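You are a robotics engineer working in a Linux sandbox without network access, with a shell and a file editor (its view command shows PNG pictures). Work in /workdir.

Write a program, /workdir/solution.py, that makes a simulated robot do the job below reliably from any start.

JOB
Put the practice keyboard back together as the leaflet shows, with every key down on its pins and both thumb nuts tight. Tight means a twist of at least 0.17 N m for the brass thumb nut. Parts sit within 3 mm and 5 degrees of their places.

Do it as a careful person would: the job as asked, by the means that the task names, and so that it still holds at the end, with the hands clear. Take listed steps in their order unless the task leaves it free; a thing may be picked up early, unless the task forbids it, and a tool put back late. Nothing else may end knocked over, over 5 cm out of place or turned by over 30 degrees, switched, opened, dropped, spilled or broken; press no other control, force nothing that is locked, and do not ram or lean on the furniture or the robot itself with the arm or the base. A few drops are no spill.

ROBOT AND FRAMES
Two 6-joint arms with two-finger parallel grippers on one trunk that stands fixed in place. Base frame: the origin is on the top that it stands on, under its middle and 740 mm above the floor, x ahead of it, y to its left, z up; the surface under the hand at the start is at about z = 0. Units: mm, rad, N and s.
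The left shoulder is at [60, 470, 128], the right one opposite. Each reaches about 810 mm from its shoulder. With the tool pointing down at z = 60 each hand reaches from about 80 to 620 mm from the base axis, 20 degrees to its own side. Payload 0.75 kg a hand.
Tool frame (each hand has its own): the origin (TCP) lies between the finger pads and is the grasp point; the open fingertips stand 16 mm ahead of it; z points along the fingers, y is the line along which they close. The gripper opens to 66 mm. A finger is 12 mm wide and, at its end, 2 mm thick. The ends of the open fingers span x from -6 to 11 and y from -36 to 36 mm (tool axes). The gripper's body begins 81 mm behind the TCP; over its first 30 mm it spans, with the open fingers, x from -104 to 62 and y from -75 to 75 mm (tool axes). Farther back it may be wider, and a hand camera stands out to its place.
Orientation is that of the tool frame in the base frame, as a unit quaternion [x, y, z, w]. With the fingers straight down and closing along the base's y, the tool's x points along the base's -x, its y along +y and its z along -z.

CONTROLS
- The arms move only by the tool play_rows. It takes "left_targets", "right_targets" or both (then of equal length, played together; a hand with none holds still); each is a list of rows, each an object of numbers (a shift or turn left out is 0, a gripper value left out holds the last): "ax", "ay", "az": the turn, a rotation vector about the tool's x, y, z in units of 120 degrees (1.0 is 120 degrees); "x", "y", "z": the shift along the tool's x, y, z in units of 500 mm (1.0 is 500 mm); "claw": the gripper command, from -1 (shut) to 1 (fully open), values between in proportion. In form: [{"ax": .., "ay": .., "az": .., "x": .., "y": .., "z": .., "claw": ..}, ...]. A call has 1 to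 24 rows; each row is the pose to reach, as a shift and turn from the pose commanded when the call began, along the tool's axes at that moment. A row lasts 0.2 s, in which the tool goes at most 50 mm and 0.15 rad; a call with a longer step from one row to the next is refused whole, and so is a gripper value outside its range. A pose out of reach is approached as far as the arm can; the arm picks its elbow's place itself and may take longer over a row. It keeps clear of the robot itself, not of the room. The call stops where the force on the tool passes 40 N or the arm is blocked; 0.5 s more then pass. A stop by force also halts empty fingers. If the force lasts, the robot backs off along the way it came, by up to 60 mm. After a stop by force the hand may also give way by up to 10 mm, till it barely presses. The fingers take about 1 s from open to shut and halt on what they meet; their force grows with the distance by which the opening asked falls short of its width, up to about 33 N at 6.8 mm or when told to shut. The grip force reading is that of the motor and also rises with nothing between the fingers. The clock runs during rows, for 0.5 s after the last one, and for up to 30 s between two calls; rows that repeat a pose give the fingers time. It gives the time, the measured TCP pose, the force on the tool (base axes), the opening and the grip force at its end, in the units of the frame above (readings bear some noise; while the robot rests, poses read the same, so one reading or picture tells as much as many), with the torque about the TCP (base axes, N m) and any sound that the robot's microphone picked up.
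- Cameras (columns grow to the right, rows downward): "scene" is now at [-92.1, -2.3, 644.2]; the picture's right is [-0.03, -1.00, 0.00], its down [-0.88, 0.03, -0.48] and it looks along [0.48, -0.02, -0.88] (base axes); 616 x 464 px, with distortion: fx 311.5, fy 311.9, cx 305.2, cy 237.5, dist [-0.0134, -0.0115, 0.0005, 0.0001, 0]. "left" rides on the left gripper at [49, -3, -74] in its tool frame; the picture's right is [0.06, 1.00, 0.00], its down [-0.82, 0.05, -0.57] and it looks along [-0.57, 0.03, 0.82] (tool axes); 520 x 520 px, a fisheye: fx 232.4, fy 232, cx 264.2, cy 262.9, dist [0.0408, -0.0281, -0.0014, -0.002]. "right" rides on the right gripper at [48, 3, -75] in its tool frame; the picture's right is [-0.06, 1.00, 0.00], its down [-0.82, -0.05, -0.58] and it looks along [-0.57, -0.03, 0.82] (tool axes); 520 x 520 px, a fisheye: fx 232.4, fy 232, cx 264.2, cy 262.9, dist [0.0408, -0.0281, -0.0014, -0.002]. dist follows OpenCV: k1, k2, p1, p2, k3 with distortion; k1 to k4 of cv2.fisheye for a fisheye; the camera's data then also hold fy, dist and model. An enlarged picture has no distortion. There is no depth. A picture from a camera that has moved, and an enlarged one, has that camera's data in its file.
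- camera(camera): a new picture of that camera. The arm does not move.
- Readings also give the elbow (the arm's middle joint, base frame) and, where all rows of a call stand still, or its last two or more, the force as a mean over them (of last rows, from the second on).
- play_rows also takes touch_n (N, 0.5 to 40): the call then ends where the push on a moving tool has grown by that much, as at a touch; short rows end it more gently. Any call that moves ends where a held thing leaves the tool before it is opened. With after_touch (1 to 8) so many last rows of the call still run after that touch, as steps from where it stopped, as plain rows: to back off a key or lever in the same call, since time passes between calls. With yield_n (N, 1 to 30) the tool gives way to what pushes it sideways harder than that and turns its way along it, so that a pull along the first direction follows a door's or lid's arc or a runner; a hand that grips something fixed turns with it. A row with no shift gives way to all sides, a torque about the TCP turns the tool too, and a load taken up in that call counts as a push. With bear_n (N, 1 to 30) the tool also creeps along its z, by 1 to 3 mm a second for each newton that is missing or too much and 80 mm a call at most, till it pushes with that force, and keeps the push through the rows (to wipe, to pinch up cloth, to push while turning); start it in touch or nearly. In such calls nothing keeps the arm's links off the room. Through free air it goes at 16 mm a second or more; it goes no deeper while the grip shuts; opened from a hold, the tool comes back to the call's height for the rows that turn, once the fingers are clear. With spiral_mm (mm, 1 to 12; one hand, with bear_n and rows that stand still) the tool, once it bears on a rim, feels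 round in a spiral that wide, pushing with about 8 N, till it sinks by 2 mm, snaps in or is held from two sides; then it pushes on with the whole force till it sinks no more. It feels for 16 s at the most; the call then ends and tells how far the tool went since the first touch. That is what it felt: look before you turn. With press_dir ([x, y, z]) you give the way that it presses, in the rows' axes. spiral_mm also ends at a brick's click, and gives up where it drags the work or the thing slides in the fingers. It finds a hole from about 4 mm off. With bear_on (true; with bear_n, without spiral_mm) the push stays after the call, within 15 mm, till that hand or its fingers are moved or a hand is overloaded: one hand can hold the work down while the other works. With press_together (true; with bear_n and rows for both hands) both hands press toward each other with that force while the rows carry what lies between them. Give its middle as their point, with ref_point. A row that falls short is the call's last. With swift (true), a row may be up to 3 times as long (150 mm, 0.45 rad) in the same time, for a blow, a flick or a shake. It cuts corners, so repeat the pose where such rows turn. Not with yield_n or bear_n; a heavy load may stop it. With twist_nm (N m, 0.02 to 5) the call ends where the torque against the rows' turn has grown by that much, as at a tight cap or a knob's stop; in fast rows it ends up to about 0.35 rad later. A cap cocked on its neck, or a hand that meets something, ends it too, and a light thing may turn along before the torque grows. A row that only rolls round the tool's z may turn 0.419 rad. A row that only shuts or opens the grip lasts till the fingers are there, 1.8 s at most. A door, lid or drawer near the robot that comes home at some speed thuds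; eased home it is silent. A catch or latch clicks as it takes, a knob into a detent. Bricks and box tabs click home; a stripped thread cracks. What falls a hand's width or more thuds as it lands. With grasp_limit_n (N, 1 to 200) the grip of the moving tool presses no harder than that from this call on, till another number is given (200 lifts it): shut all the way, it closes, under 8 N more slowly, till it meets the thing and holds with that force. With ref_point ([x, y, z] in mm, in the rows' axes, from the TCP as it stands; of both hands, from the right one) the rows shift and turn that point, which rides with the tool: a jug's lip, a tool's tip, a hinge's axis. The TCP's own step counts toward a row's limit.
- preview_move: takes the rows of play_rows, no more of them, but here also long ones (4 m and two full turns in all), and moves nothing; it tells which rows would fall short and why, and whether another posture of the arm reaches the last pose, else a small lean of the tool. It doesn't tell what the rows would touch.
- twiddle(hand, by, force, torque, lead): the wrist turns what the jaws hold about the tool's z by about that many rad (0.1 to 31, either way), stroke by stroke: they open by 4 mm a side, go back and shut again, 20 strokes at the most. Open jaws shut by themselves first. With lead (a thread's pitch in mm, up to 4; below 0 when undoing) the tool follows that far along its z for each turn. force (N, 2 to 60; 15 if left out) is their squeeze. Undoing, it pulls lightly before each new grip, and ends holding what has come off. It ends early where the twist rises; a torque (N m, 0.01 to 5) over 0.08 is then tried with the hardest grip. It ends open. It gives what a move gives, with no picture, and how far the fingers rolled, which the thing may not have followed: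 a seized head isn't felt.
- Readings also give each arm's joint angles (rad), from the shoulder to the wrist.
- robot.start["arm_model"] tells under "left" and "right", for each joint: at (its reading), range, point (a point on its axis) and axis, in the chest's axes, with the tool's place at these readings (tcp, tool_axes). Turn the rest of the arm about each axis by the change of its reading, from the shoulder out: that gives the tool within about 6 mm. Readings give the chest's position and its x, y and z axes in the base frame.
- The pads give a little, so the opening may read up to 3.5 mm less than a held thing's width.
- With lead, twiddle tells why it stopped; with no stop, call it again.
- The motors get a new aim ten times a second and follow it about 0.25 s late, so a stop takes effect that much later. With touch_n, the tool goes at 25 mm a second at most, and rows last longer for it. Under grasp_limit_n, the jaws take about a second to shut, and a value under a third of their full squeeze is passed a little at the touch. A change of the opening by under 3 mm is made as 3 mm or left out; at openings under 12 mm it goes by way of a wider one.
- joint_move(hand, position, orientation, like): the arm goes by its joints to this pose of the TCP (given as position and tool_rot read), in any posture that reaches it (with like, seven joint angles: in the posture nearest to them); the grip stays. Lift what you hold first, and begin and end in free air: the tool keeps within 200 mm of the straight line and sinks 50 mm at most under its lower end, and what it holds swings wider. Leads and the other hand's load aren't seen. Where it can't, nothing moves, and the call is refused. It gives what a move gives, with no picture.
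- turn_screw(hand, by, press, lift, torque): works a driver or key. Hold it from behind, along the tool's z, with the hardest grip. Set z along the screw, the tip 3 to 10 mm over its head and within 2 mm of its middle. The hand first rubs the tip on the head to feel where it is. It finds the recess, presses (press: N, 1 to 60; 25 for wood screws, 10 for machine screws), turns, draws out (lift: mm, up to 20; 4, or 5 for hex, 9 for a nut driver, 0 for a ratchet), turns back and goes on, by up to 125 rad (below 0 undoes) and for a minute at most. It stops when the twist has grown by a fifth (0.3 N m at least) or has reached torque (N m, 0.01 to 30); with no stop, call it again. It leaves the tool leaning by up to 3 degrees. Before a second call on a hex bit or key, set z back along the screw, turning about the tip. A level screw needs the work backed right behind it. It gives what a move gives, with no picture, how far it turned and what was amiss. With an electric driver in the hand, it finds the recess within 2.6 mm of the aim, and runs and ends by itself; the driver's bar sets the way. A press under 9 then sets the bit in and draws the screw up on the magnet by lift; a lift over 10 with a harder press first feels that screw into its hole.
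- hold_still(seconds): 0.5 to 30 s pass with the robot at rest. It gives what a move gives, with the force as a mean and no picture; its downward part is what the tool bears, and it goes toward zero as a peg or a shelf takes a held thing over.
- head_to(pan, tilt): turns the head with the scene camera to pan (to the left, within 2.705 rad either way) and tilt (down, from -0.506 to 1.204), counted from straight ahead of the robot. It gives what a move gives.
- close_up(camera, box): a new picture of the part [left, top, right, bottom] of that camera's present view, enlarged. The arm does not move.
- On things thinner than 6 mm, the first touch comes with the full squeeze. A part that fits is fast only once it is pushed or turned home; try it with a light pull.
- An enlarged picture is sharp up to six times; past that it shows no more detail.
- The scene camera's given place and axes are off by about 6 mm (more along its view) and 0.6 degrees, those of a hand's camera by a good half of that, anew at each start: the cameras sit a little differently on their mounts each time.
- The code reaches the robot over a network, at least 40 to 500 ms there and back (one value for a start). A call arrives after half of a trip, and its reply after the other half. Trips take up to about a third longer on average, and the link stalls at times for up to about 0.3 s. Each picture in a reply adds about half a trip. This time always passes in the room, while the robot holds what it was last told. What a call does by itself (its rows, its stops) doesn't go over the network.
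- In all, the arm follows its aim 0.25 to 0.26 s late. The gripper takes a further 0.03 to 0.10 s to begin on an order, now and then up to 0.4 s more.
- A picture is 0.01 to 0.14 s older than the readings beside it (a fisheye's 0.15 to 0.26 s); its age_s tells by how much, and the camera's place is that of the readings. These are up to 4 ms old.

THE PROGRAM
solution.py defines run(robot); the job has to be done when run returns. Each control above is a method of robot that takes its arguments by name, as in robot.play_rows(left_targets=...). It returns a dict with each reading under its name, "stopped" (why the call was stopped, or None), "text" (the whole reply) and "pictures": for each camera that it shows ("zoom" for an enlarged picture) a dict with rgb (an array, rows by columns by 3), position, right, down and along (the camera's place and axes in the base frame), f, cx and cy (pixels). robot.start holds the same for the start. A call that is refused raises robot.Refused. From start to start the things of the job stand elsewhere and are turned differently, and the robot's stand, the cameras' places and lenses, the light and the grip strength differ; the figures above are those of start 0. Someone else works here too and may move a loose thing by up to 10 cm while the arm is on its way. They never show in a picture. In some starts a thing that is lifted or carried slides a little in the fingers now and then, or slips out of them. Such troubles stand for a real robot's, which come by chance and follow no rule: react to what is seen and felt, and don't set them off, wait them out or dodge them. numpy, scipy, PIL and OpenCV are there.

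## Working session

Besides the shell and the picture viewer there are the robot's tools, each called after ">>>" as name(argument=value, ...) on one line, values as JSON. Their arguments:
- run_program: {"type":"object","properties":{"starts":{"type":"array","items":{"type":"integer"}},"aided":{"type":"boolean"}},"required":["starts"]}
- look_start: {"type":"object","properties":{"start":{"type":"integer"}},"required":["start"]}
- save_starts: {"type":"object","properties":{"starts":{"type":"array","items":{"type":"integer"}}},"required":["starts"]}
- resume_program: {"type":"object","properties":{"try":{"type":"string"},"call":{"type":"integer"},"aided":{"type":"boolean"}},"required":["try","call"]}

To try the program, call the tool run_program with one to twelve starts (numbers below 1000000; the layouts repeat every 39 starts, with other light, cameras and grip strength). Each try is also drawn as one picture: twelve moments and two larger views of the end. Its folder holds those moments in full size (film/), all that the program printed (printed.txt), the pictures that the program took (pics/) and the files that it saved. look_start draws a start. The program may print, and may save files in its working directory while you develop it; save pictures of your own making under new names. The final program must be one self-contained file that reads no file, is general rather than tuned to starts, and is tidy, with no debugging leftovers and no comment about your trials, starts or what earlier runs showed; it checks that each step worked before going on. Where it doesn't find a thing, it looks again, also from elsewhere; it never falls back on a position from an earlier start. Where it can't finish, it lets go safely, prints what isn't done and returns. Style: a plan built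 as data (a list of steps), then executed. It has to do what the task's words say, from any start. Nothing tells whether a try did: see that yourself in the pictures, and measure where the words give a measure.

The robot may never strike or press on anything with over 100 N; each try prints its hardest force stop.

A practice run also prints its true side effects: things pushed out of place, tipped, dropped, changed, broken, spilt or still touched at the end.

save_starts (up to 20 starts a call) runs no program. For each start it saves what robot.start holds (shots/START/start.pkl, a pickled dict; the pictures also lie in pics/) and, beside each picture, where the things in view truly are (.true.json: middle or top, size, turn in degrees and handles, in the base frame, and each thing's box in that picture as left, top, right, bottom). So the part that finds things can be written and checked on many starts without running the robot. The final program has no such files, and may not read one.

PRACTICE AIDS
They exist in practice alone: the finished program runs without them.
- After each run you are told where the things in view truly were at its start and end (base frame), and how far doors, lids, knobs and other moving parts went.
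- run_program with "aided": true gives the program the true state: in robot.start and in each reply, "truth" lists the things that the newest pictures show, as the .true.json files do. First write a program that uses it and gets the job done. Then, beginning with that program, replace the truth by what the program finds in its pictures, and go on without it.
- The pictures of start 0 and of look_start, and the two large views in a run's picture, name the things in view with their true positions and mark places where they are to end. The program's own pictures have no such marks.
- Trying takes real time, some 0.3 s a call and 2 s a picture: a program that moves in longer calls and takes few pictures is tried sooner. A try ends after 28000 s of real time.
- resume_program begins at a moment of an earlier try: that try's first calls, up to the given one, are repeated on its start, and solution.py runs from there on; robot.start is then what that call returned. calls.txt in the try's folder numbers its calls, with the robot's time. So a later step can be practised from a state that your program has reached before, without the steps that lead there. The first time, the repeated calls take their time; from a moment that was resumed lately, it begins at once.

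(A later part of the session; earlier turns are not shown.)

>>> run_program(starts=[432,435,436,439,441,442,443,444,445,447,449,455])

```text
start 432: the program ran to its end; ended at 1841 s after 1056 calls; force stops 0; side effects: none; picture: runs/043_start432/film.png
truly, at the start (base frame, mm): red-dot piano key middle [431.0, 242.0, 22.0], turned 180.0 degrees; orange-dot piano key middle [485.0, -282.0, 22.0], turned 0.0 degrees; yellow-dot piano key middle [327.0, -282.0, 22.0], turned 0.0 degrees; green-dot piano key middle [480.0, 242.0, 22.0], turned 180.0 degrees; teal-dot piano key middle [336.0, 242.0, 22.0], turned -180.0 degrees; blue-dot piano key middle [379.0, -282.0, 22.0], turned 0.0 degrees; purple-dot piano key middle [392.0, 242.0, 22.0], turned -180.0 degrees; pink-dot piano key middle [433.0, -282.0, 22.0], turned 0.0 degrees; black piano key middle [290.0, 217.0, 24.0], turned 180.0 degrees; black piano key middle [247.0, 217.0, 24.0], turned 180.0 degrees; black piano key middle [133.0, 224.0, 21.0], turned -130.0 degrees; black piano key middle [282.0, -257.0, 24.0], turned 0.0 degrees; black piano key middle [237.0, -257.0, 24.0], turned 0.0 degrees; cheek block middle [462.0, 425.0, 23.0], turned 110.0 degrees; cheek block middle [425.0, -428.0, 25.0], turned -90.0 degrees; front slat middle [81.0, -226.0, 13.0], turned -64.0 degrees
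truly, at the end (base frame, mm): red-dot piano key middle [386.0, 63.0, 54.0], turned -90.0 degrees; orange-dot piano key middle [384.0, 39.0, 54.0], turned -90.0 degrees; yellow-dot piano key middle [385.0, 16.0, 54.0], turned -90.0 degrees; green-dot piano key middle [386.0, -8.0, 54.0], turned -90.0 degrees; teal-dot piano key middle [386.0, -32.0, 54.0], turned -90.0 degrees; blue-dot piano key middle [385.0, -55.0, 54.0], turned -90.0 degrees; purple-dot piano key middle [384.0, -78.0, 54.0], turned -90.0 degrees; pink-dot piano key middle [385.0, -102.0, 54.0], turned -91.0 degrees; black piano key middle [410.0, 25.0, 56.0], turned -90.0 degrees; black piano key middle [410.0, 53.0, 56.0], turned -90.0 degrees; black piano key middle [410.0, -70.0, 56.0], turned -90.0 degrees; black piano key middle [410.0, -43.0, 56.0], turned -90.0 degrees; black piano key middle [410.0, -16.0, 56.0], turned -90.0 degrees; cheek block middle [335.0, 88.0, 45.0], turned -90.0 degrees; cheek block middle [335.0, -127.0, 45.0], turned 90.0 degrees; front slat middle [267.0, -19.0, 41.0], turned -90.0 degrees
The keyboard is together and both thumb nuts are tight.

start 435: the program ran to its end; ended at 1920 s after 1068 calls; force stops 0; side effects: none; picture: runs/043_start435/film.png
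truly, at the start (base frame, mm): red-dot piano key middle [431.0, 242.0, 22.0], turned 180.0 degrees; orange-dot piano key middle [485.0, -282.0, 22.0], turned 0.0 degrees; yellow-dot piano key middle [327.0, -282.0, 22.0], turned 0.0 degrees; green-dot piano key middle [480.0, 242.0, 22.0], turned 180.0 degrees; teal-dot piano key middle [336.0, 242.0, 22.0], turned 180.0 degrees; blue-dot piano key middle [379.0, -282.0, 22.0], turned 0.0 degrees; purple-dot piano key middle [392.0, 242.0, 22.0], turned 180.0 degrees; pink-dot piano key middle [433.0, -282.0, 22.0], turned 0.0 degrees; black piano key middle [290.0, 217.0, 24.0], turned 180.0 degrees; black piano key middle [247.0, 217.0, 24.0], turned 180.0 degrees; black piano key middle [33.0, 182.0, 16.0], turned -178.0 degrees; black piano key middle [282.0, -257.0, 24.0], turned 0.0 degrees; black piano key middle [237.0, -257.0, 24.0], turned 0.0 degrees; cheek block middle [425.0, 388.0, 25.0], turned -90.0 degrees; cheek block middle [425.0, -428.0, 25.0], turned -90.0 degrees; front slat middle [185.0, -20.0, 21.0], turned -90.0 degrees
truly, at the end (base frame, mm): red-dot piano key middle [385.0, 62.0, 54.0], turned -89.0 degrees; orange-dot piano key middle [385.0, 39.0, 54.0], turned -90.0 degrees; yellow-dot piano key middle [384.0, 15.0, 54.0], turned -90.0 degrees; green-dot piano key middle [386.0, -8.0, 54.0], turned -90.0 degrees; teal-dot piano key middle [386.0, -32.0, 54.0], turned -90.0 degrees; blue-dot piano key middle [384.0, -55.0, 54.0], turned -90.0 degrees; purple-dot piano key middle [384.0, -79.0, 54.0], turned -90.0 degrees; pink-dot piano key middle [384.0, -102.0, 54.0], turned -90.0 degrees; black piano key middle [410.0, 25.0, 56.0], turned -90.0 degrees; black piano key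 middle [410.0, 52.0, 56.0], turned -90.0 degrees; black piano key middle [409.0, -71.0, 56.0], turned -90.0 degrees; black piano key middle [410.0, -43.0, 56.0], turned -90.0 degrees; black piano key middle [410.0, -16.0, 56.0], turned -90.0 degrees; cheek block middle [336.0, 87.0, 45.0], turned 90.0 degrees; cheek block middle [334.0, -127.0, 45.0], turned -90.0 degrees; front slat middle [267.0, -19.0, 41.0], turned 90.0 degrees
The keyboard is together and both thumb nuts are tight.

start 436: the program ran to its end; ended at 2207 s after 1198 calls; force stops 0; side effects: none; picture: runs/043_start436/film.png
truly, at the start (base frame, mm): red-dot piano key middle [431.0, 242.0, 22.0], turned 180.0 degrees; orange-dot piano key middle [485.0, -282.0, 22.0], turned 0.0 degrees; yellow-dot piano key middle [327.0, -282.0, 22.0], turned 0.0 degrees; green-dot piano key middle [480.0, 242.0, 22.0], turned 180.0 degrees; teal-dot piano key middle [336.0, 242.0, 22.0], turned 180.0 degrees; blue-dot piano key middle [379.0, -282.0, 22.0], turned 0.0 degrees; purple-dot piano key middle [392.0, 242.0, 22.0], turned 180.0 degrees; pink-dot piano key middle [433.0, -282.0, 22.0], turned 0.0 degrees; black piano key middle [290.0, 217.0, 24.0], turned 180.0 degrees; black piano key middle [247.0, 217.0, 24.0], turned 180.0 degrees; black piano key middle [204.0, 217.0, 24.0], turned 180.0 degrees; black piano key middle [282.0, -257.0, 24.0], turned 0.0 degrees; black piano key middle [237.0, -257.0, 24.0], turned 0.0 degrees; cheek block middle [500.0, 440.0, 11.0], turned -102.0 degrees; cheek block middle [445.0, -432.0, 25.0], turned 101.0 degrees; front slat middle [185.0, -20.0, 21.0], turned -90.0 degrees
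truly, at the end (base frame, mm): red-dot piano key middle [386.0, 63.0, 54.0], turned -90.0 degrees; orange-dot piano key middle [385.0, 39.0, 54.0], turned -90.0 degrees; yellow-dot piano key middle [385.0, 16.0, 54.0], turned -90.0 degrees; green-dot piano key middle [387.0, -8.0, 54.0], turned -90.0 degrees; teal-dot piano key middle [387.0, -32.0, 54.0], turned -90.0 degrees; blue-dot piano key middle [386.0, -55.0, 54.0], turned -90.0 degrees; purple-dot piano key middle [385.0, -79.0, 54.0], turned -90.0 degrees; pink-dot piano key middle [386.0, -101.0, 54.0], turned -90.0 degrees; black piano key middle [410.0, -70.0, 56.0], turned -90.0 degrees; black piano key middle [411.0, 53.0, 56.0], turned -90.0 degrees; black piano key middle [411.0, 25.0, 56.0], turned -90.0 degrees; black piano key middle [411.0, -43.0, 56.0], turned -90.0 degrees; black piano key middle [411.0, -16.0, 56.0], turned -90.0 degrees; cheek block middle [336.0, -126.0, 45.0], turned -90.0 degrees; cheek block middle [337.0, 88.0, 45.0], turned -90.0 degrees; front slat middle [268.0, -19.0, 41.0], turned -90.0 degrees
seating the black key C sharp: the left arm was stopped: stopped in row 11 (left hand): the held thing left the tool; the commanded pose is now the measured one
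seating the red rail: the right arm was stopped: stopped in row 5 (right hand): the held thing left the tool; the commanded pose is now the measured one
The keyboard is together and both thumb nuts are tight.

start 439: the program ran to its end; ended at 1934 s after 1100 calls; force stops 0; side effects: none; picture: runs/043_start439/film.png
truly, at the start (base frame, mm): red-dot piano key middle [431.0, 242.0, 22.0], turned 180.0 degrees; orange-dot piano key middle [485.0, -282.0, 22.0], turned 0.0 degrees; yellow-dot piano key middle [327.0, -282.0, 22.0], turned 0.0 degrees; green-dot piano key middle [480.0, 242.0, 22.0], turned 180.0 degrees; teal-dot piano key middle [336.0, 242.0, 22.0], turned 180.0 degrees; blue-dot piano key middle [379.0, -282.0, 22.0], turned 0.0 degrees; purple-dot piano key middle [392.0, 242.0, 22.0], turned 180.0 degrees; pink-dot piano key middle [433.0, -282.0, 22.0], turned 0.0 degrees; black piano key middle [290.0, 217.0, 24.0], turned 180.0 degrees; black piano key middle [247.0, 217.0, 24.0], turned 180.0 degrees; black piano key middle [122.0, 199.0, 21.0], turned -54.0 degrees; black piano key middle [282.0, -257.0, 24.0], turned 0.0 degrees; black piano key middle [237.0, -257.0, 24.0], turned 0.0 degrees; cheek block middle [523.0, 439.0, 11.0], turned 47.0 degrees; cheek block middle [425.0, -428.0, 25.0], turned -90.0 degrees; front slat middle [102.0, -11.0, 13.0], turned -101.0 degrees
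truly, at the end (base frame, mm): red-dot piano key middle [385.0, 61.0, 54.0], turned -90.0 degrees; orange-dot piano key middle [386.0, 37.0, 54.0], turned -90.0 degrees; yellow-dot piano key middle [385.0, 14.0, 54.0], turned -90.0 degrees; green-dot piano key middle [386.0, -9.0, 54.0], turned -90.0 degrees; teal-dot piano key middle [386.0, -33.0, 54.0], turned -90.0 degrees; blue-dot piano key middle [384.0, -56.0, 54.0], turned -91.0 degrees; purple-dot piano key middle [386.0, -79.0, 54.0], turned -90.0 degrees; pink-dot piano key middle [385.0, -103.0, 54.0], turned -91.0 degrees; black piano key middle [411.0, 51.0, 56.0], turned -90.0 degrees; black piano key middle [410.0, 23.0, 56.0], turned -90.0 degrees; black piano key middle [409.0, -72.0, 56.0], turned -90.0 degrees; black piano key middle [410.0, -18.0, 56.0], turned -91.0 degrees; black piano key middle [409.0, -45.0, 56.0], turned -91.0 degrees; cheek block middle [336.0, -128.0, 45.0], turned -90.0 degrees; cheek block middle [337.0, 86.0, 45.0], turned 90.0 degrees; front slat middle [267.0, -20.0, 41.0], turned -91.0 degrees
The keyboard is together and both thumb nuts are tight.

start 441: the program ran to its end; ended at 1876 s after 1083 calls; force stops 0; side effects: none; picture: runs/043_start441/film.png
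truly, at the start (base frame, mm): red-dot piano key middle [431.0, 242.0, 22.0], turned 180.0 degrees; orange-dot piano key middle [485.0, -282.0, 22.0], turned 0.0 degrees; yellow-dot piano key middle [327.0, -282.0, 22.0], turned 0.0 degrees; green-dot piano key middle [480.0, 242.0, 22.0], turned 180.0 degrees; teal-dot piano key middle [336.0, 242.0, 22.0], turned 180.0 degrees; blue-dot piano key middle [379.0, -282.0, 22.0], turned 0.0 degrees; purple-dot piano key middle [392.0, 242.0, 22.0], turned 180.0 degrees; pink-dot piano key middle [433.0, -282.0, 22.0], turned 0.0 degrees; black piano key middle [290.0, 217.0, 24.0], turned 180.0 degrees; black piano key middle [247.0, 217.0, 24.0], turned 180.0 degrees; black piano key middle [204.0, 217.0, 24.0], turned 180.0 degrees; black piano key middle [282.0, -257.0, 24.0], turned 0.0 degrees; black piano key middle [237.0, -257.0, 24.0], turned 0.0 degrees; cheek block middle [477.0, 413.0, 25.0], turned -126.0 degrees; cheek block middle [425.0, -428.0, 25.0], turned -90.0 degrees; front slat middle [185.0, -20.0, 21.0], turned -90.0 degrees
truly, at the end (base frame, mm): red-dot piano key middle [385.0, 62.0, 54.0], turned -90.0 degrees; orange-dot piano key middle [385.0, 39.0, 54.0], turned -90.0 degrees; yellow-dot piano key middle [385.0, 16.0, 54.0], turned -90.0 degrees; green-dot piano key middle [386.0, -8.0, 54.0], turned -90.0 degrees; teal-dot piano key middle [386.0, -31.0, 54.0], turned -90.0 degrees; blue-dot piano key middle [384.0, -55.0, 54.0], turned -90.0 degrees; purple-dot piano key middle [384.0, -79.0, 54.0], turned -90.0 degrees; pink-dot piano key middle [384.0, -102.0, 54.0], turned -90.0 degrees; black piano key middle [409.0, -70.0, 56.0], turned -91.0 degrees; black piano key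 middle [410.0, 24.0, 56.0], turned -90.0 degrees; black piano key middle [411.0, 53.0, 56.0], turned -91.0 degrees; black piano key middle [410.0, -43.0, 56.0], turned -90.0 degrees; black piano key middle [410.0, -16.0, 56.0], turned -91.0 degrees; cheek block middle [335.0, 88.0, 45.0], turned -90.0 degrees; cheek block middle [334.0, -127.0, 45.0], turned -90.0 degrees; front slat middle [266.0, -19.0, 41.0], turned 90.0 degrees
tightening the right thumb nut: the right arm was stopped: stopped in row 1 (right hand): the held thing left the tool; the commanded pose is now the measured one
The keyboard is together and both thumb nuts are tight.

start 442: the program ran to its end; ended at 2335 s after 1099 calls; force stops 0; side effects: none; picture: runs/043_start442/film.png
truly, at the start (base frame, mm): red-dot piano key middle [431.0, 242.0, 22.0], turned 180.0 degrees; orange-dot piano key middle [485.0, -282.0, 22.0], turned 0.0 degrees; yellow-dot piano key middle [327.0, -282.0, 22.0], turned 0.0 degrees; green-dot piano key middle [480.0, 242.0, 22.0], turned 180.0 degrees; teal-dot piano key middle [336.0, 242.0, 22.0], turned 180.0 degrees; blue-dot piano key middle [379.0, -282.0, 22.0], turned 0.0 degrees; purple-dot piano key middle [392.0, 242.0, 22.0], turned 180.0 degrees; pink-dot piano key middle [433.0, -282.0, 22.0], turned 0.0 degrees; black piano key middle [290.0, 217.0, 24.0], turned 180.0 degrees; black piano key middle [247.0, 217.0, 24.0], turned 180.0 degrees; black piano key middle [119.0, 225.0, 16.0], turned -166.0 degrees; black piano key middle [282.0, -257.0, 24.0], turned 0.0 degrees; black piano key middle [174.0, -249.0, 24.0], turned 32.0 degrees; cheek block middle [425.0, 388.0, 25.0], turned -90.0 degrees; cheek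 block middle [472.0, -434.0, 25.0], turned 98.0 degrees; front slat middle [185.0, -20.0, 21.0], turned -90.0 degrees
truly, at the end (base frame, mm): red-dot piano key middle [385.0, 61.0, 54.0], turned -89.0 degrees; orange-dot piano key middle [384.0, 37.0, 54.0], turned -90.0 degrees; yellow-dot piano key middle [385.0, 13.0, 54.0], turned -90.0 degrees; green-dot piano key middle [384.0, -10.0, 54.0], turned -90.0 degrees; teal-dot piano key middle [386.0, -33.0, 54.0], turned -90.0 degrees; blue-dot piano key middle [385.0, -57.0, 54.0], turned -90.0 degrees; purple-dot piano key middle [386.0, -80.0, 54.0], turned -90.0 degrees; pink-dot piano key middle [384.0, -104.0, 54.0], turned -90.0 degrees; black piano key middle [410.0, 23.0, 56.0], turned -90.0 degrees; black piano key middle [410.0, 51.0, 56.0], turned -90.0 degrees; black piano key middle [410.0, -73.0, 56.0], turned -90.0 degrees; black piano key middle [409.0, -18.0, 56.0], turned -89.0 degrees; black piano key middle [410.0, -46.0, 56.0], turned -91.0 degrees; cheek block middle [335.0, 85.0, 45.0], turned -90.0 degrees; cheek block middle [336.0, -129.0, 45.0], turned 90.0 degrees; front slat middle [266.0, -21.0, 41.0], turned 90.0 degrees
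The keyboard is together and both thumb nuts are tight.

start 443: the program ran to its end; ended at 2286 s after 1127 calls; force stops 0; side effects: none; picture: runs/043_start443/film.png
truly, at the start (base frame, mm): red-dot piano key middle [431.0, 242.0, 22.0], turned 180.0 degrees; orange-dot piano key middle [485.0, -282.0, 22.0], turned 0.0 degrees; yellow-dot piano key middle [327.0, -282.0, 22.0], turned 0.0 degrees; green-dot piano key middle [480.0, 242.0, 22.0], turned 180.0 degrees; teal-dot piano key middle [336.0, 242.0, 22.0], turned 180.0 degrees; blue-dot piano key middle [379.0, -282.0, 22.0], turned 0.0 degrees; purple-dot piano key middle [392.0, 242.0, 22.0], turned 180.0 degrees; pink-dot piano key middle [433.0, -282.0, 22.0], turned 0.0 degrees; black piano key middle [290.0, 217.0, 24.0], turned 180.0 degrees; black piano key middle [247.0, 217.0, 24.0], turned 180.0 degrees; black piano key middle [125.0, 193.0, 21.0], turned 71.0 degrees; black piano key middle [282.0, -257.0, 24.0], turned 0.0 degrees; black piano key middle [237.0, -257.0, 24.0], turned 0.0 degrees; cheek block middle [494.0, 448.0, 11.0], turned 65.0 degrees; cheek block middle [471.0, -436.0, 25.0], turned -80.0 degrees; front slat middle [135.0, -229.0, 18.0], turned 118.0 degrees
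truly, at the end (base frame, mm): red-dot piano key middle [385.0, 63.0, 54.0], turned -90.0 degrees; orange-dot piano key middle [386.0, 39.0, 54.0], turned -90.0 degrees; yellow-dot piano key middle [386.0, 15.0, 54.0], turned -90.0 degrees; green-dot piano key middle [386.0, -8.0, 54.0], turned -90.0 degrees; teal-dot piano key middle [386.0, -32.0, 54.0], turned -90.0 degrees; blue-dot piano key middle [384.0, -55.0, 54.0], turned -90.0 degrees; purple-dot piano key middle [385.0, -79.0, 54.0], turned -90.0 degrees; pink-dot piano key middle [385.0, -102.0, 54.0], turned -90.0 degrees; black piano key middle [411.0, 24.0, 56.0], turned -90.0 degrees; black piano key middle [410.0, 53.0, 56.0], turned -90.0 degrees; black piano key middle [409.0, -71.0, 56.0], turned -90.0 degrees; black piano key middle [410.0, -44.0, 56.0], turned -90.0 degrees; black piano key middle [409.0, -17.0, 56.0], turned -90.0 degrees; cheek block middle [335.0, -128.0, 45.0], turned 90.0 degrees; cheek block middle [336.0, 87.0, 45.0], turned 90.0 degrees; front slat middle [267.0, -21.0, 41.0], turned 90.0 degrees
The keyboard is together and both thumb nuts are tight.

start 444: the program ran to its end; ended at 1663 s after 1004 calls; force stops 0; side effects: none; picture: runs/043_start444/film.png
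truly, at the start (base frame, mm): red-dot piano key middle [431.0, 242.0, 22.0], turned 180.0 degrees; orange-dot piano key middle [485.0, -282.0, 22.0], turned 0.0 degrees; yellow-dot piano key middle [327.0, -282.0, 22.0], turned 0.0 degrees; green-dot piano key middle [480.0, 242.0, 22.0], turned 180.0 degrees; teal-dot piano key middle [336.0, 242.0, 22.0], turned 180.0 degrees; blue-dot piano key middle [379.0, -282.0, 22.0], turned 0.0 degrees; purple-dot piano key middle [392.0, 242.0, 22.0], turned 180.0 degrees; pink-dot piano key middle [433.0, -282.0, 22.0], turned 0.0 degrees; black piano key middle [290.0, 217.0, 24.0], turned 180.0 degrees; black piano key middle [247.0, 217.0, 24.0], turned 180.0 degrees; black piano key middle [154.0, 220.0, 22.0], turned 30.0 degrees; black piano key middle [282.0, -257.0, 24.0], turned 0.0 degrees; black piano key middle [237.0, -257.0, 24.0], turned 0.0 degrees; cheek block middle [425.0, 388.0, 25.0], turned -90.0 degrees; cheek block middle [425.0, -428.0, 25.0], turned -90.0 degrees; front slat middle [136.0, -99.0, 18.0], turned -70.0 degrees
truly, at the end (base frame, mm): red-dot piano key middle [386.0, 61.0, 54.0], turned -90.0 degrees; orange-dot piano key middle [384.0, 38.0, 54.0], turned -90.0 degrees; yellow-dot piano key middle [386.0, 15.0, 54.0], turned -90.0 degrees; green-dot piano key middle [386.0, -9.0, 54.0], turned -90.0 degrees; teal-dot piano key middle [386.0, -33.0, 54.0], turned -90.0 degrees; blue-dot piano key middle [385.0, -56.0, 54.0], turned -90.0 degrees; purple-dot piano key middle [385.0, -80.0, 54.0], turned -90.0 degrees; pink-dot piano key middle [384.0, -104.0, 54.0], turned -90.0 degrees; black piano key middle [410.0, 23.0, 56.0], turned -90.0 degrees; black piano key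 middle [410.0, 52.0, 56.0], turned -90.0 degrees; black piano key middle [410.0, -71.0, 56.0], turned -90.0 degrees; black piano key middle [410.0, -44.0, 56.0], turned -90.0 degrees; black piano key middle [411.0, -17.0, 56.0], turned -90.0 degrees; cheek block middle [336.0, 86.0, 45.0], turned 90.0 degrees; cheek block middle [335.0, -129.0, 45.0], turned -90.0 degrees; front slat middle [267.0, -21.0, 41.0], turned -90.0 degrees
The keyboard is together and both thumb nuts are tight.

start 445: the program ran to its end; ended at 1772 s after 1050 calls; force stops 0; side effects: none; picture: runs/043_start445/film.png
truly, at the start (base frame, mm): red-dot piano key middle [431.0, 242.0, 22.0], turned 180.0 degrees; orange-dot piano key middle [485.0, -282.0, 22.0], turned 0.0 degrees; yellow-dot piano key middle [327.0, -282.0, 22.0], turned 0.0 degrees; green-dot piano key middle [480.0, 242.0, 22.0], turned 180.0 degrees; teal-dot piano key middle [336.0, 242.0, 22.0], turned -180.0 degrees; blue-dot piano key middle [379.0, -282.0, 22.0], turned 0.0 degrees; purple-dot piano key middle [392.0, 242.0, 22.0], turned -180.0 degrees; pink-dot piano key middle [433.0, -282.0, 22.0], turned 0.0 degrees; black piano key middle [290.0, 217.0, 24.0], turned 180.0 degrees; black piano key middle [247.0, 217.0, 24.0], turned 180.0 degrees; black piano key middle [143.0, 181.0, 22.0], turned -69.0 degrees; black piano key middle [282.0, -257.0, 24.0], turned 0.0 degrees; black piano key middle [180.0, -268.0, 24.0], turned 20.0 degrees; cheek block middle [425.0, 388.0, 25.0], turned -90.0 degrees; cheek block middle [501.0, -466.0, 24.0], turned 160.0 degrees; front slat middle [103.0, -33.0, 13.0], turned -100.0 degrees
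truly, at the end (base frame, mm): red-dot piano key middle [385.0, 62.0, 54.0], turned -90.0 degrees; orange-dot piano key middle [384.0, 38.0, 54.0], turned -90.0 degrees; yellow-dot piano key middle [385.0, 15.0, 54.0], turned -90.0 degrees; green-dot piano key middle [386.0, -9.0, 54.0], turned -90.0 degrees; teal-dot piano key middle [386.0, -33.0, 54.0], turned -90.0 degrees; blue-dot piano key middle [385.0, -55.0, 54.0], turned -90.0 degrees; purple-dot piano key middle [384.0, -79.0, 54.0], turned -91.0 degrees; pink-dot piano key middle [384.0, -103.0, 54.0], turned -91.0 degrees; black piano key middle [410.0, 23.0, 56.0], turned -90.0 degrees; black piano key middle [410.0, -71.0, 56.0], turned -90.0 degrees; black piano key middle [410.0, 53.0, 56.0], turned -90.0 degrees; black piano key middle [409.0, -44.0, 56.0], turned -90.0 degrees; black piano key middle [411.0, -18.0, 56.0], turned -90.0 degrees; cheek block middle [335.0, 87.0, 45.0], turned 90.0 degrees; cheek block middle [335.0, -128.0, 45.0], turned -90.0 degrees; front slat middle [267.0, -20.0, 41.0], turned 90.0 degrees
The keyboard is together and both thumb nuts are tight.

start 447: the program ran to its end; ended at 2366 s after 1139 calls; force stops 0; side effects: none; picture: runs/043_start447/film.png
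truly, at the start (base frame, mm): red-dot piano key middle [431.0, 242.0, 22.0], turned 180.0 degrees; orange-dot piano key middle [485.0, -282.0, 22.0], turned 0.0 degrees; yellow-dot piano key middle [327.0, -282.0, 22.0], turned 0.0 degrees; green-dot piano key middle [480.0, 242.0, 22.0], turned 180.0 degrees; teal-dot piano key middle [336.0, 242.0, 22.0], turned 180.0 degrees; blue-dot piano key middle [379.0, -282.0, 22.0], turned 0.0 degrees; purple-dot piano key middle [392.0, 242.0, 22.0], turned 180.0 degrees; pink-dot piano key middle [433.0, -282.0, 22.0], turned 0.0 degrees; black piano key middle [290.0, 217.0, 24.0], turned 180.0 degrees; black piano key middle [247.0, 217.0, 24.0], turned 180.0 degrees; black piano key middle [63.0, 144.0, 16.0], turned 147.0 degrees; black piano key middle [282.0, -257.0, 24.0], turned 0.0 degrees; black piano key middle [237.0, -257.0, 24.0], turned 0.0 degrees; cheek block middle [425.0, 388.0, 25.0], turned -90.0 degrees; cheek block middle [425.0, -428.0, 25.0], turned -90.0 degrees; front slat middle [185.0, -20.0, 21.0], turned -90.0 degrees
truly, at the end (base frame, mm): red-dot piano key middle [385.0, 62.0, 54.0], turned -89.0 degrees; orange-dot piano key middle [385.0, 37.0, 54.0], turned -90.0 degrees; yellow-dot piano key middle [385.0, 14.0, 54.0], turned -90.0 degrees; green-dot piano key middle [385.0, -9.0, 54.0], turned -90.0 degrees; teal-dot piano key middle [385.0, -33.0, 54.0], turned -90.0 degrees; blue-dot piano key middle [385.0, -56.0, 54.0], turned -90.0 degrees; purple-dot piano key middle [385.0, -80.0, 54.0], turned -90.0 degrees; pink-dot piano key middle [384.0, -103.0, 54.0], turned -90.0 degrees; black piano key middle [408.0, -71.0, 56.0], turned -90.0 degrees; black piano key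 middle [410.0, 52.0, 56.0], turned -90.0 degrees; black piano key middle [409.0, 23.0, 56.0], turned -90.0 degrees; black piano key middle [410.0, -18.0, 56.0], turned -90.0 degrees; black piano key middle [409.0, -44.0, 56.0], turned -90.0 degrees; cheek block middle [334.0, 87.0, 45.0], turned 90.0 degrees; cheek block middle [334.0, -128.0, 45.0], turned 90.0 degrees; front slat middle [266.0, -20.0, 41.0], turned -90.0 degrees
The keyboard is together and both thumb nuts are tight.

start 449: the program ran to its end; ended at 2505 s after 1246 calls; force stops 0; side effects: none; picture: runs/043_start449/film.png
truly, at the start (base frame, mm): red-dot piano key middle [431.0, 242.0, 22.0], turned 180.0 degrees; orange-dot piano key middle [485.0, -282.0, 22.0], turned 0.0 degrees; yellow-dot piano key middle [327.0, -282.0, 22.0], turned 0.0 degrees; green-dot piano key middle [480.0, 242.0, 22.0], turned 180.0 degrees; teal-dot piano key middle [336.0, 242.0, 22.0], turned -180.0 degrees; blue-dot piano key middle [379.0, -282.0, 22.0], turned 0.0 degrees; purple-dot piano key middle [392.0, 242.0, 22.0], turned -180.0 degrees; pink-dot piano key middle [433.0, -282.0, 22.0], turned 0.0 degrees; black piano key middle [290.0, 217.0, 24.0], turned 180.0 degrees; black piano key middle [247.0, 217.0, 24.0], turned 180.0 degrees; black piano key middle [204.0, 217.0, 24.0], turned 180.0 degrees; black piano key middle [282.0, -257.0, 24.0], turned 0.0 degrees; black piano key middle [237.0, -257.0, 24.0], turned 0.0 degrees; cheek block middle [543.0, 321.0, 11.0], turned 169.0 degrees; cheek block middle [425.0, -428.0, 25.0], turned -90.0 degrees; front slat middle [100.0, -39.0, 13.0], turned -92.0 degrees
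truly, at the end (base frame, mm): red-dot piano key middle [383.0, 61.0, 54.0], turned -89.0 degrees; orange-dot piano key middle [383.0, 36.0, 54.0], turned -90.0 degrees; yellow-dot piano key middle [383.0, 13.0, 54.0], turned -89.0 degrees; green-dot piano key middle [385.0, -10.0, 54.0], turned -89.0 degrees; teal-dot piano key middle [385.0, -34.0, 54.0], turned -90.0 degrees; blue-dot piano key middle [384.0, -57.0, 54.0], turned -90.0 degrees; purple-dot piano key middle [384.0, -80.0, 54.0], turned -90.0 degrees; pink-dot piano key middle [384.0, -104.0, 54.0], turned -90.0 degrees; black piano key middle [409.0, -72.0, 56.0], turned -90.0 degrees; black piano key middle [409.0, 23.0, 56.0], turned -90.0 degrees; black piano key middle [408.0, 51.0, 56.0], turned -90.0 degrees; black piano key middle [408.0, -45.0, 56.0], turned -90.0 degrees; black piano key middle [408.0, -18.0, 56.0], turned -89.0 degrees; cheek block middle [336.0, -130.0, 45.0], turned -90.0 degrees; cheek block middle [333.0, 85.0, 45.0], turned 90.0 degrees; front slat middle [266.0, -22.0, 41.0], turned -90.0 degrees
seating the white key D: the right arm was stopped: stopped in row 7 (right hand): the held thing left the tool; the commanded pose is now the measured one
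seating the left cheek: a pose is out of the reach of the right arm
seating the left cheek: a pose is out of the reach of the right arm
tightening the left thumb nut: the fingers lost the left thumb nut
The keyboard is together and both thumb nuts are tight.

start 455: the program ran to its end; ended at 2424 s after 1206 calls; force stops 0; side effects: none; picture: runs/043_start455/film.png
truly, at the start (base frame, mm): red-dot piano key middle [431.0, 242.0, 22.0], turned 180.0 degrees; orange-dot piano key middle [485.0, -282.0, 22.0], turned 0.0 degrees; yellow-dot piano key middle [327.0, -282.0, 22.0], turned 0.0 degrees; green-dot piano key middle [480.0, 242.0, 22.0], turned 180.0 degrees; teal-dot piano key middle [336.0, 242.0, 22.0], turned 180.0 degrees; blue-dot piano key middle [379.0, -282.0, 22.0], turned 0.0 degrees; purple-dot piano key middle [392.0, 242.0, 22.0], turned 180.0 degrees; pink-dot piano key middle [433.0, -282.0, 22.0], turned 0.0 degrees; black piano key middle [290.0, 217.0, 24.0], turned 180.0 degrees; black piano key middle [247.0, 217.0, 24.0], turned 180.0 degrees; black piano key middle [111.0, 181.0, 20.0], turned -101.0 degrees; black piano key middle [282.0, -257.0, 24.0], turned 0.0 degrees; black piano key middle [225.0, -318.0, 24.0], turned 6.0 degrees; cheek block middle [547.0, 376.0, 11.0], turned 159.0 degrees; cheek block middle [425.0, -428.0, 25.0], turned -90.0 degrees; front slat middle [143.0, -197.0, 20.0], turned -2.0 degrees
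truly, at the end (base frame, mm): red-dot piano key middle [385.0, 63.0, 54.0], turned -90.0 degrees; orange-dot piano key middle [385.0, 40.0, 54.0], turned -90.0 degrees; yellow-dot piano key middle [385.0, 16.0, 54.0], turned -90.0 degrees; green-dot piano key middle [386.0, -7.0, 54.0], turned -90.0 degrees; teal-dot piano key middle [386.0, -31.0, 54.0], turned -90.0 degrees; blue-dot piano key middle [384.0, -54.0, 54.0], turned -90.0 degrees; purple-dot piano key middle [385.0, -78.0, 54.0], turned -90.0 degrees; pink-dot piano key middle [384.0, -102.0, 54.0], turned -91.0 degrees; black piano key middle [410.0, 26.0, 56.0], turned -90.0 degrees; black piano key middle [409.0, 54.0, 56.0], turned -90.0 degrees; black piano key middle [408.0, -69.0, 56.0], turned -90.0 degrees; black piano key middle [410.0, -15.0, 56.0], turned -90.0 degrees; black piano key middle [409.0, -43.0, 56.0], turned -90.0 degrees; cheek block middle [335.0, -127.0, 45.0], turned -90.0 degrees; cheek block middle [335.0, 88.0, 45.0], turned 90.0 degrees; front slat middle [266.0, -20.0, 41.0], turned 90.0 degrees
seating the white key C: the left arm was stopped: stopped in row 11 (left hand): the held thing left the tool; the commanded pose is now the measured one
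seating the white key F: the left arm was stopped: stopped in row 8 (left hand): the held thing left the tool; the commanded pose is now the measured one
seating the white key B: the white key B stuck on the way down
The keyboard is together and both thumb nuts are tight.
```

```bash
cd /workdir; cat /tmp/endm.py; python /tmp/endm.py pics/end043a.png 043_start432 043_start435 043_start436 043_start439 043_start441 043_start442; python /tmp/endm.py pics/end043b.png 043_start443 043_start444 043_start445 043_start447 043_start449 043_start455; ls -la pics/end043*
```

```text
import glob, os, sys, json
from PIL import Image, ImageDraw
runs = sys.argv[2:]
cells = []
for r in runs:
    d = f'runs/{r}/pics'
    fs = sorted(glob.glob(d + '/*.png'), key=lambda f: int(os.path.basename(f).split('_')[0]))
    z = [f for f in fs if 'zoom' in f]
    cells.append((r, z[-1]))
W = 380
im = Image.new('RGB', (W * 4, W * ((len(cells) + 3) // 4)))
for i, (r, f) in enumerate(cells):
    p = Image.open(f).convert('RGB')
    print(r, f, p.size)
    p.thumbnail((W, W))
    im.paste(p, (W * (i % 4), W * (i // 4)))
    ImageDraw.Draw(im).text((W * (i % 4) + 3, W * (i // 4) + 3), r, fill=(255, 255, 0))
im.save(sys.argv[1])
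043_start432 runs/043_start432/pics/1114_zoom.png (616, 462)
043_start435 runs/043_start435/pics/1127_zoom.png (616, 462)
043_start436 runs/043_start436/pics/1258_zoom.png (616, 462)
043_start439 runs/043_start439/pics/1159_zoom.png (616, 462)
043_start441 runs/043_start441/pics/1141_zoom.png (616, 462)
043_start442 runs/043_start442/pics/1159_zoom.png (616, 462)
043_start443 runs/043_start443/pics/1188_zoom.png (616, 462)
043_start444 runs/043_start444/pics/1060_zoom.png (616, 462)
043_start445 runs/043_start445/pics/1107_zoom.png (616, 462)
043_start447 runs/043_start447/pics/1201_zoom.png (616, 462)
043_start449 runs/043_start449/pics/1308_zoom.png (616, 462)
043_start455 runs/043_start455/pics/1266_zoom.png (616, 462)
-rw-r--r-- 1 agent agent 879749 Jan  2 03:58 pics/end043a.png
-rw-r--r-- 1 agent agent 858929 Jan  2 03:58 pics/end043b.png
```

View /workdir/runs/043_start455/film.png

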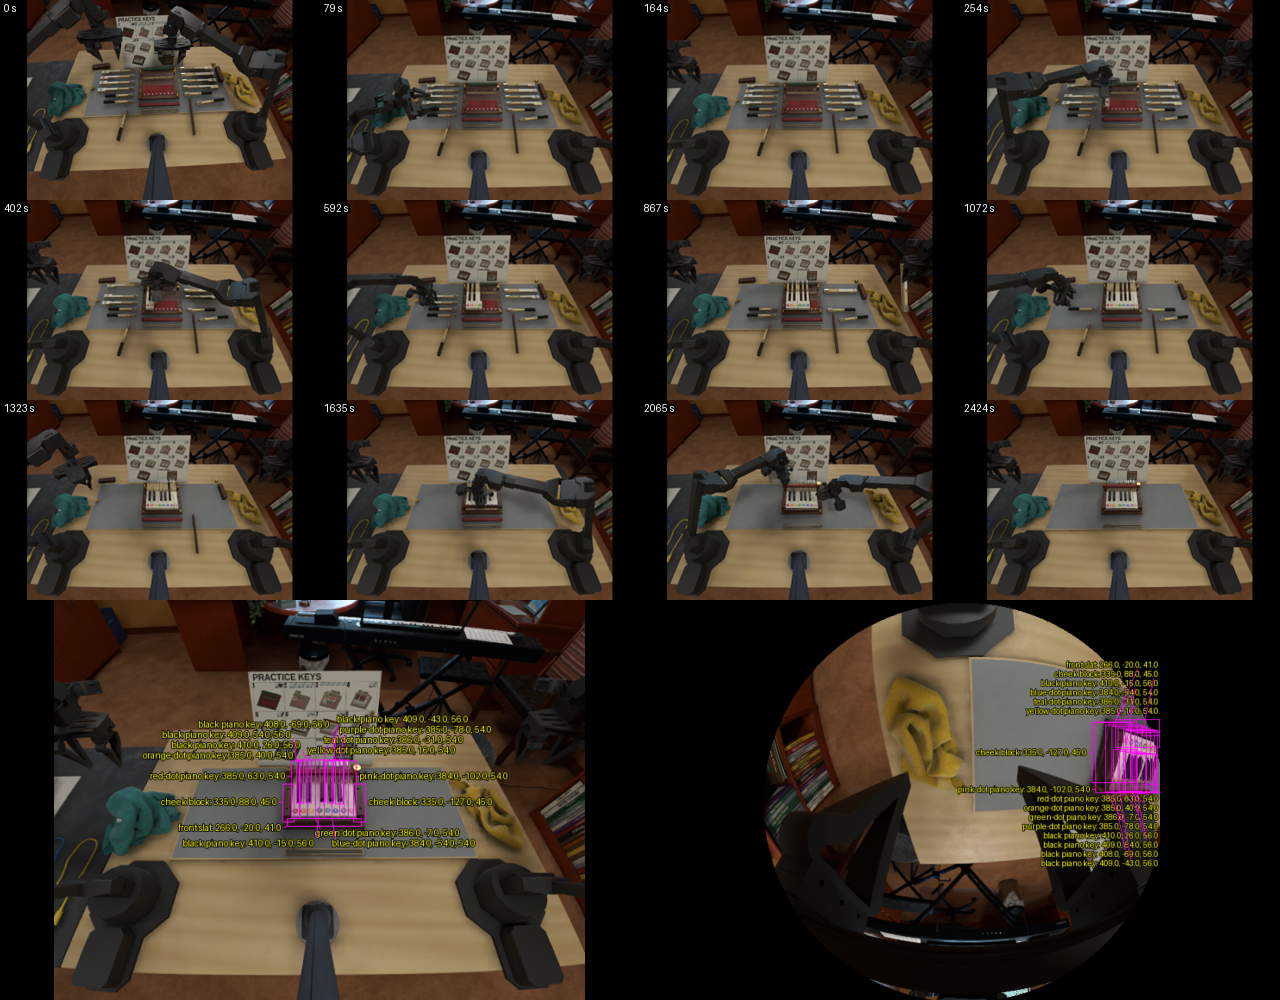

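```bash
cd /workdir; ls runs/043_start455 runs/043_start455/film; python -c "
from PIL import Image; import glob
for f in sorted(glob.glob('runs/043_start455/film/*'))+['runs/043_start455/film.png']: 
    try: print(f, Image.open(f).size)
    except Exception as e: print(f)"
```

```text
runs/043_start455:
calls.txt
film
film.png
pics
printed.txt
solution.py

runs/043_start455/film:
00_0s.png
01_79s.png
02_164s.png
03_254s.png
04_402s.png
05_592s.png
06_867s.png
07_1072s.png
08_1323s.png
09_1635s.png
10_2065s.png
11_2424s.png
runs/043_start455/film/00_0s.png (640, 400)
runs/043_start455/film/01_79s.png (640, 400)
runs/043_start455/film/02_164s.png (640, 400)
runs/043_start455/film/03_254s.png (640, 400)
runs/043_start455/film/04_402s.png (640, 400)
runs/043_start455/film/05_592s.png (640, 400)
runs/043_start455/film/06_867s.png (640, 400)
runs/043_start455/film/07_1072s.png (640, 400)
runs/043_start455/film/08_1323s.png (640, 400)
runs/043_start455/film/09_1635s.png (640, 400)
runs/043_start455/film/10_2065s.png (640, 400)
runs/043_start455/film/11_2424s.png (640, 400)
runs/043_start455/film.png (1280, 1000)
```

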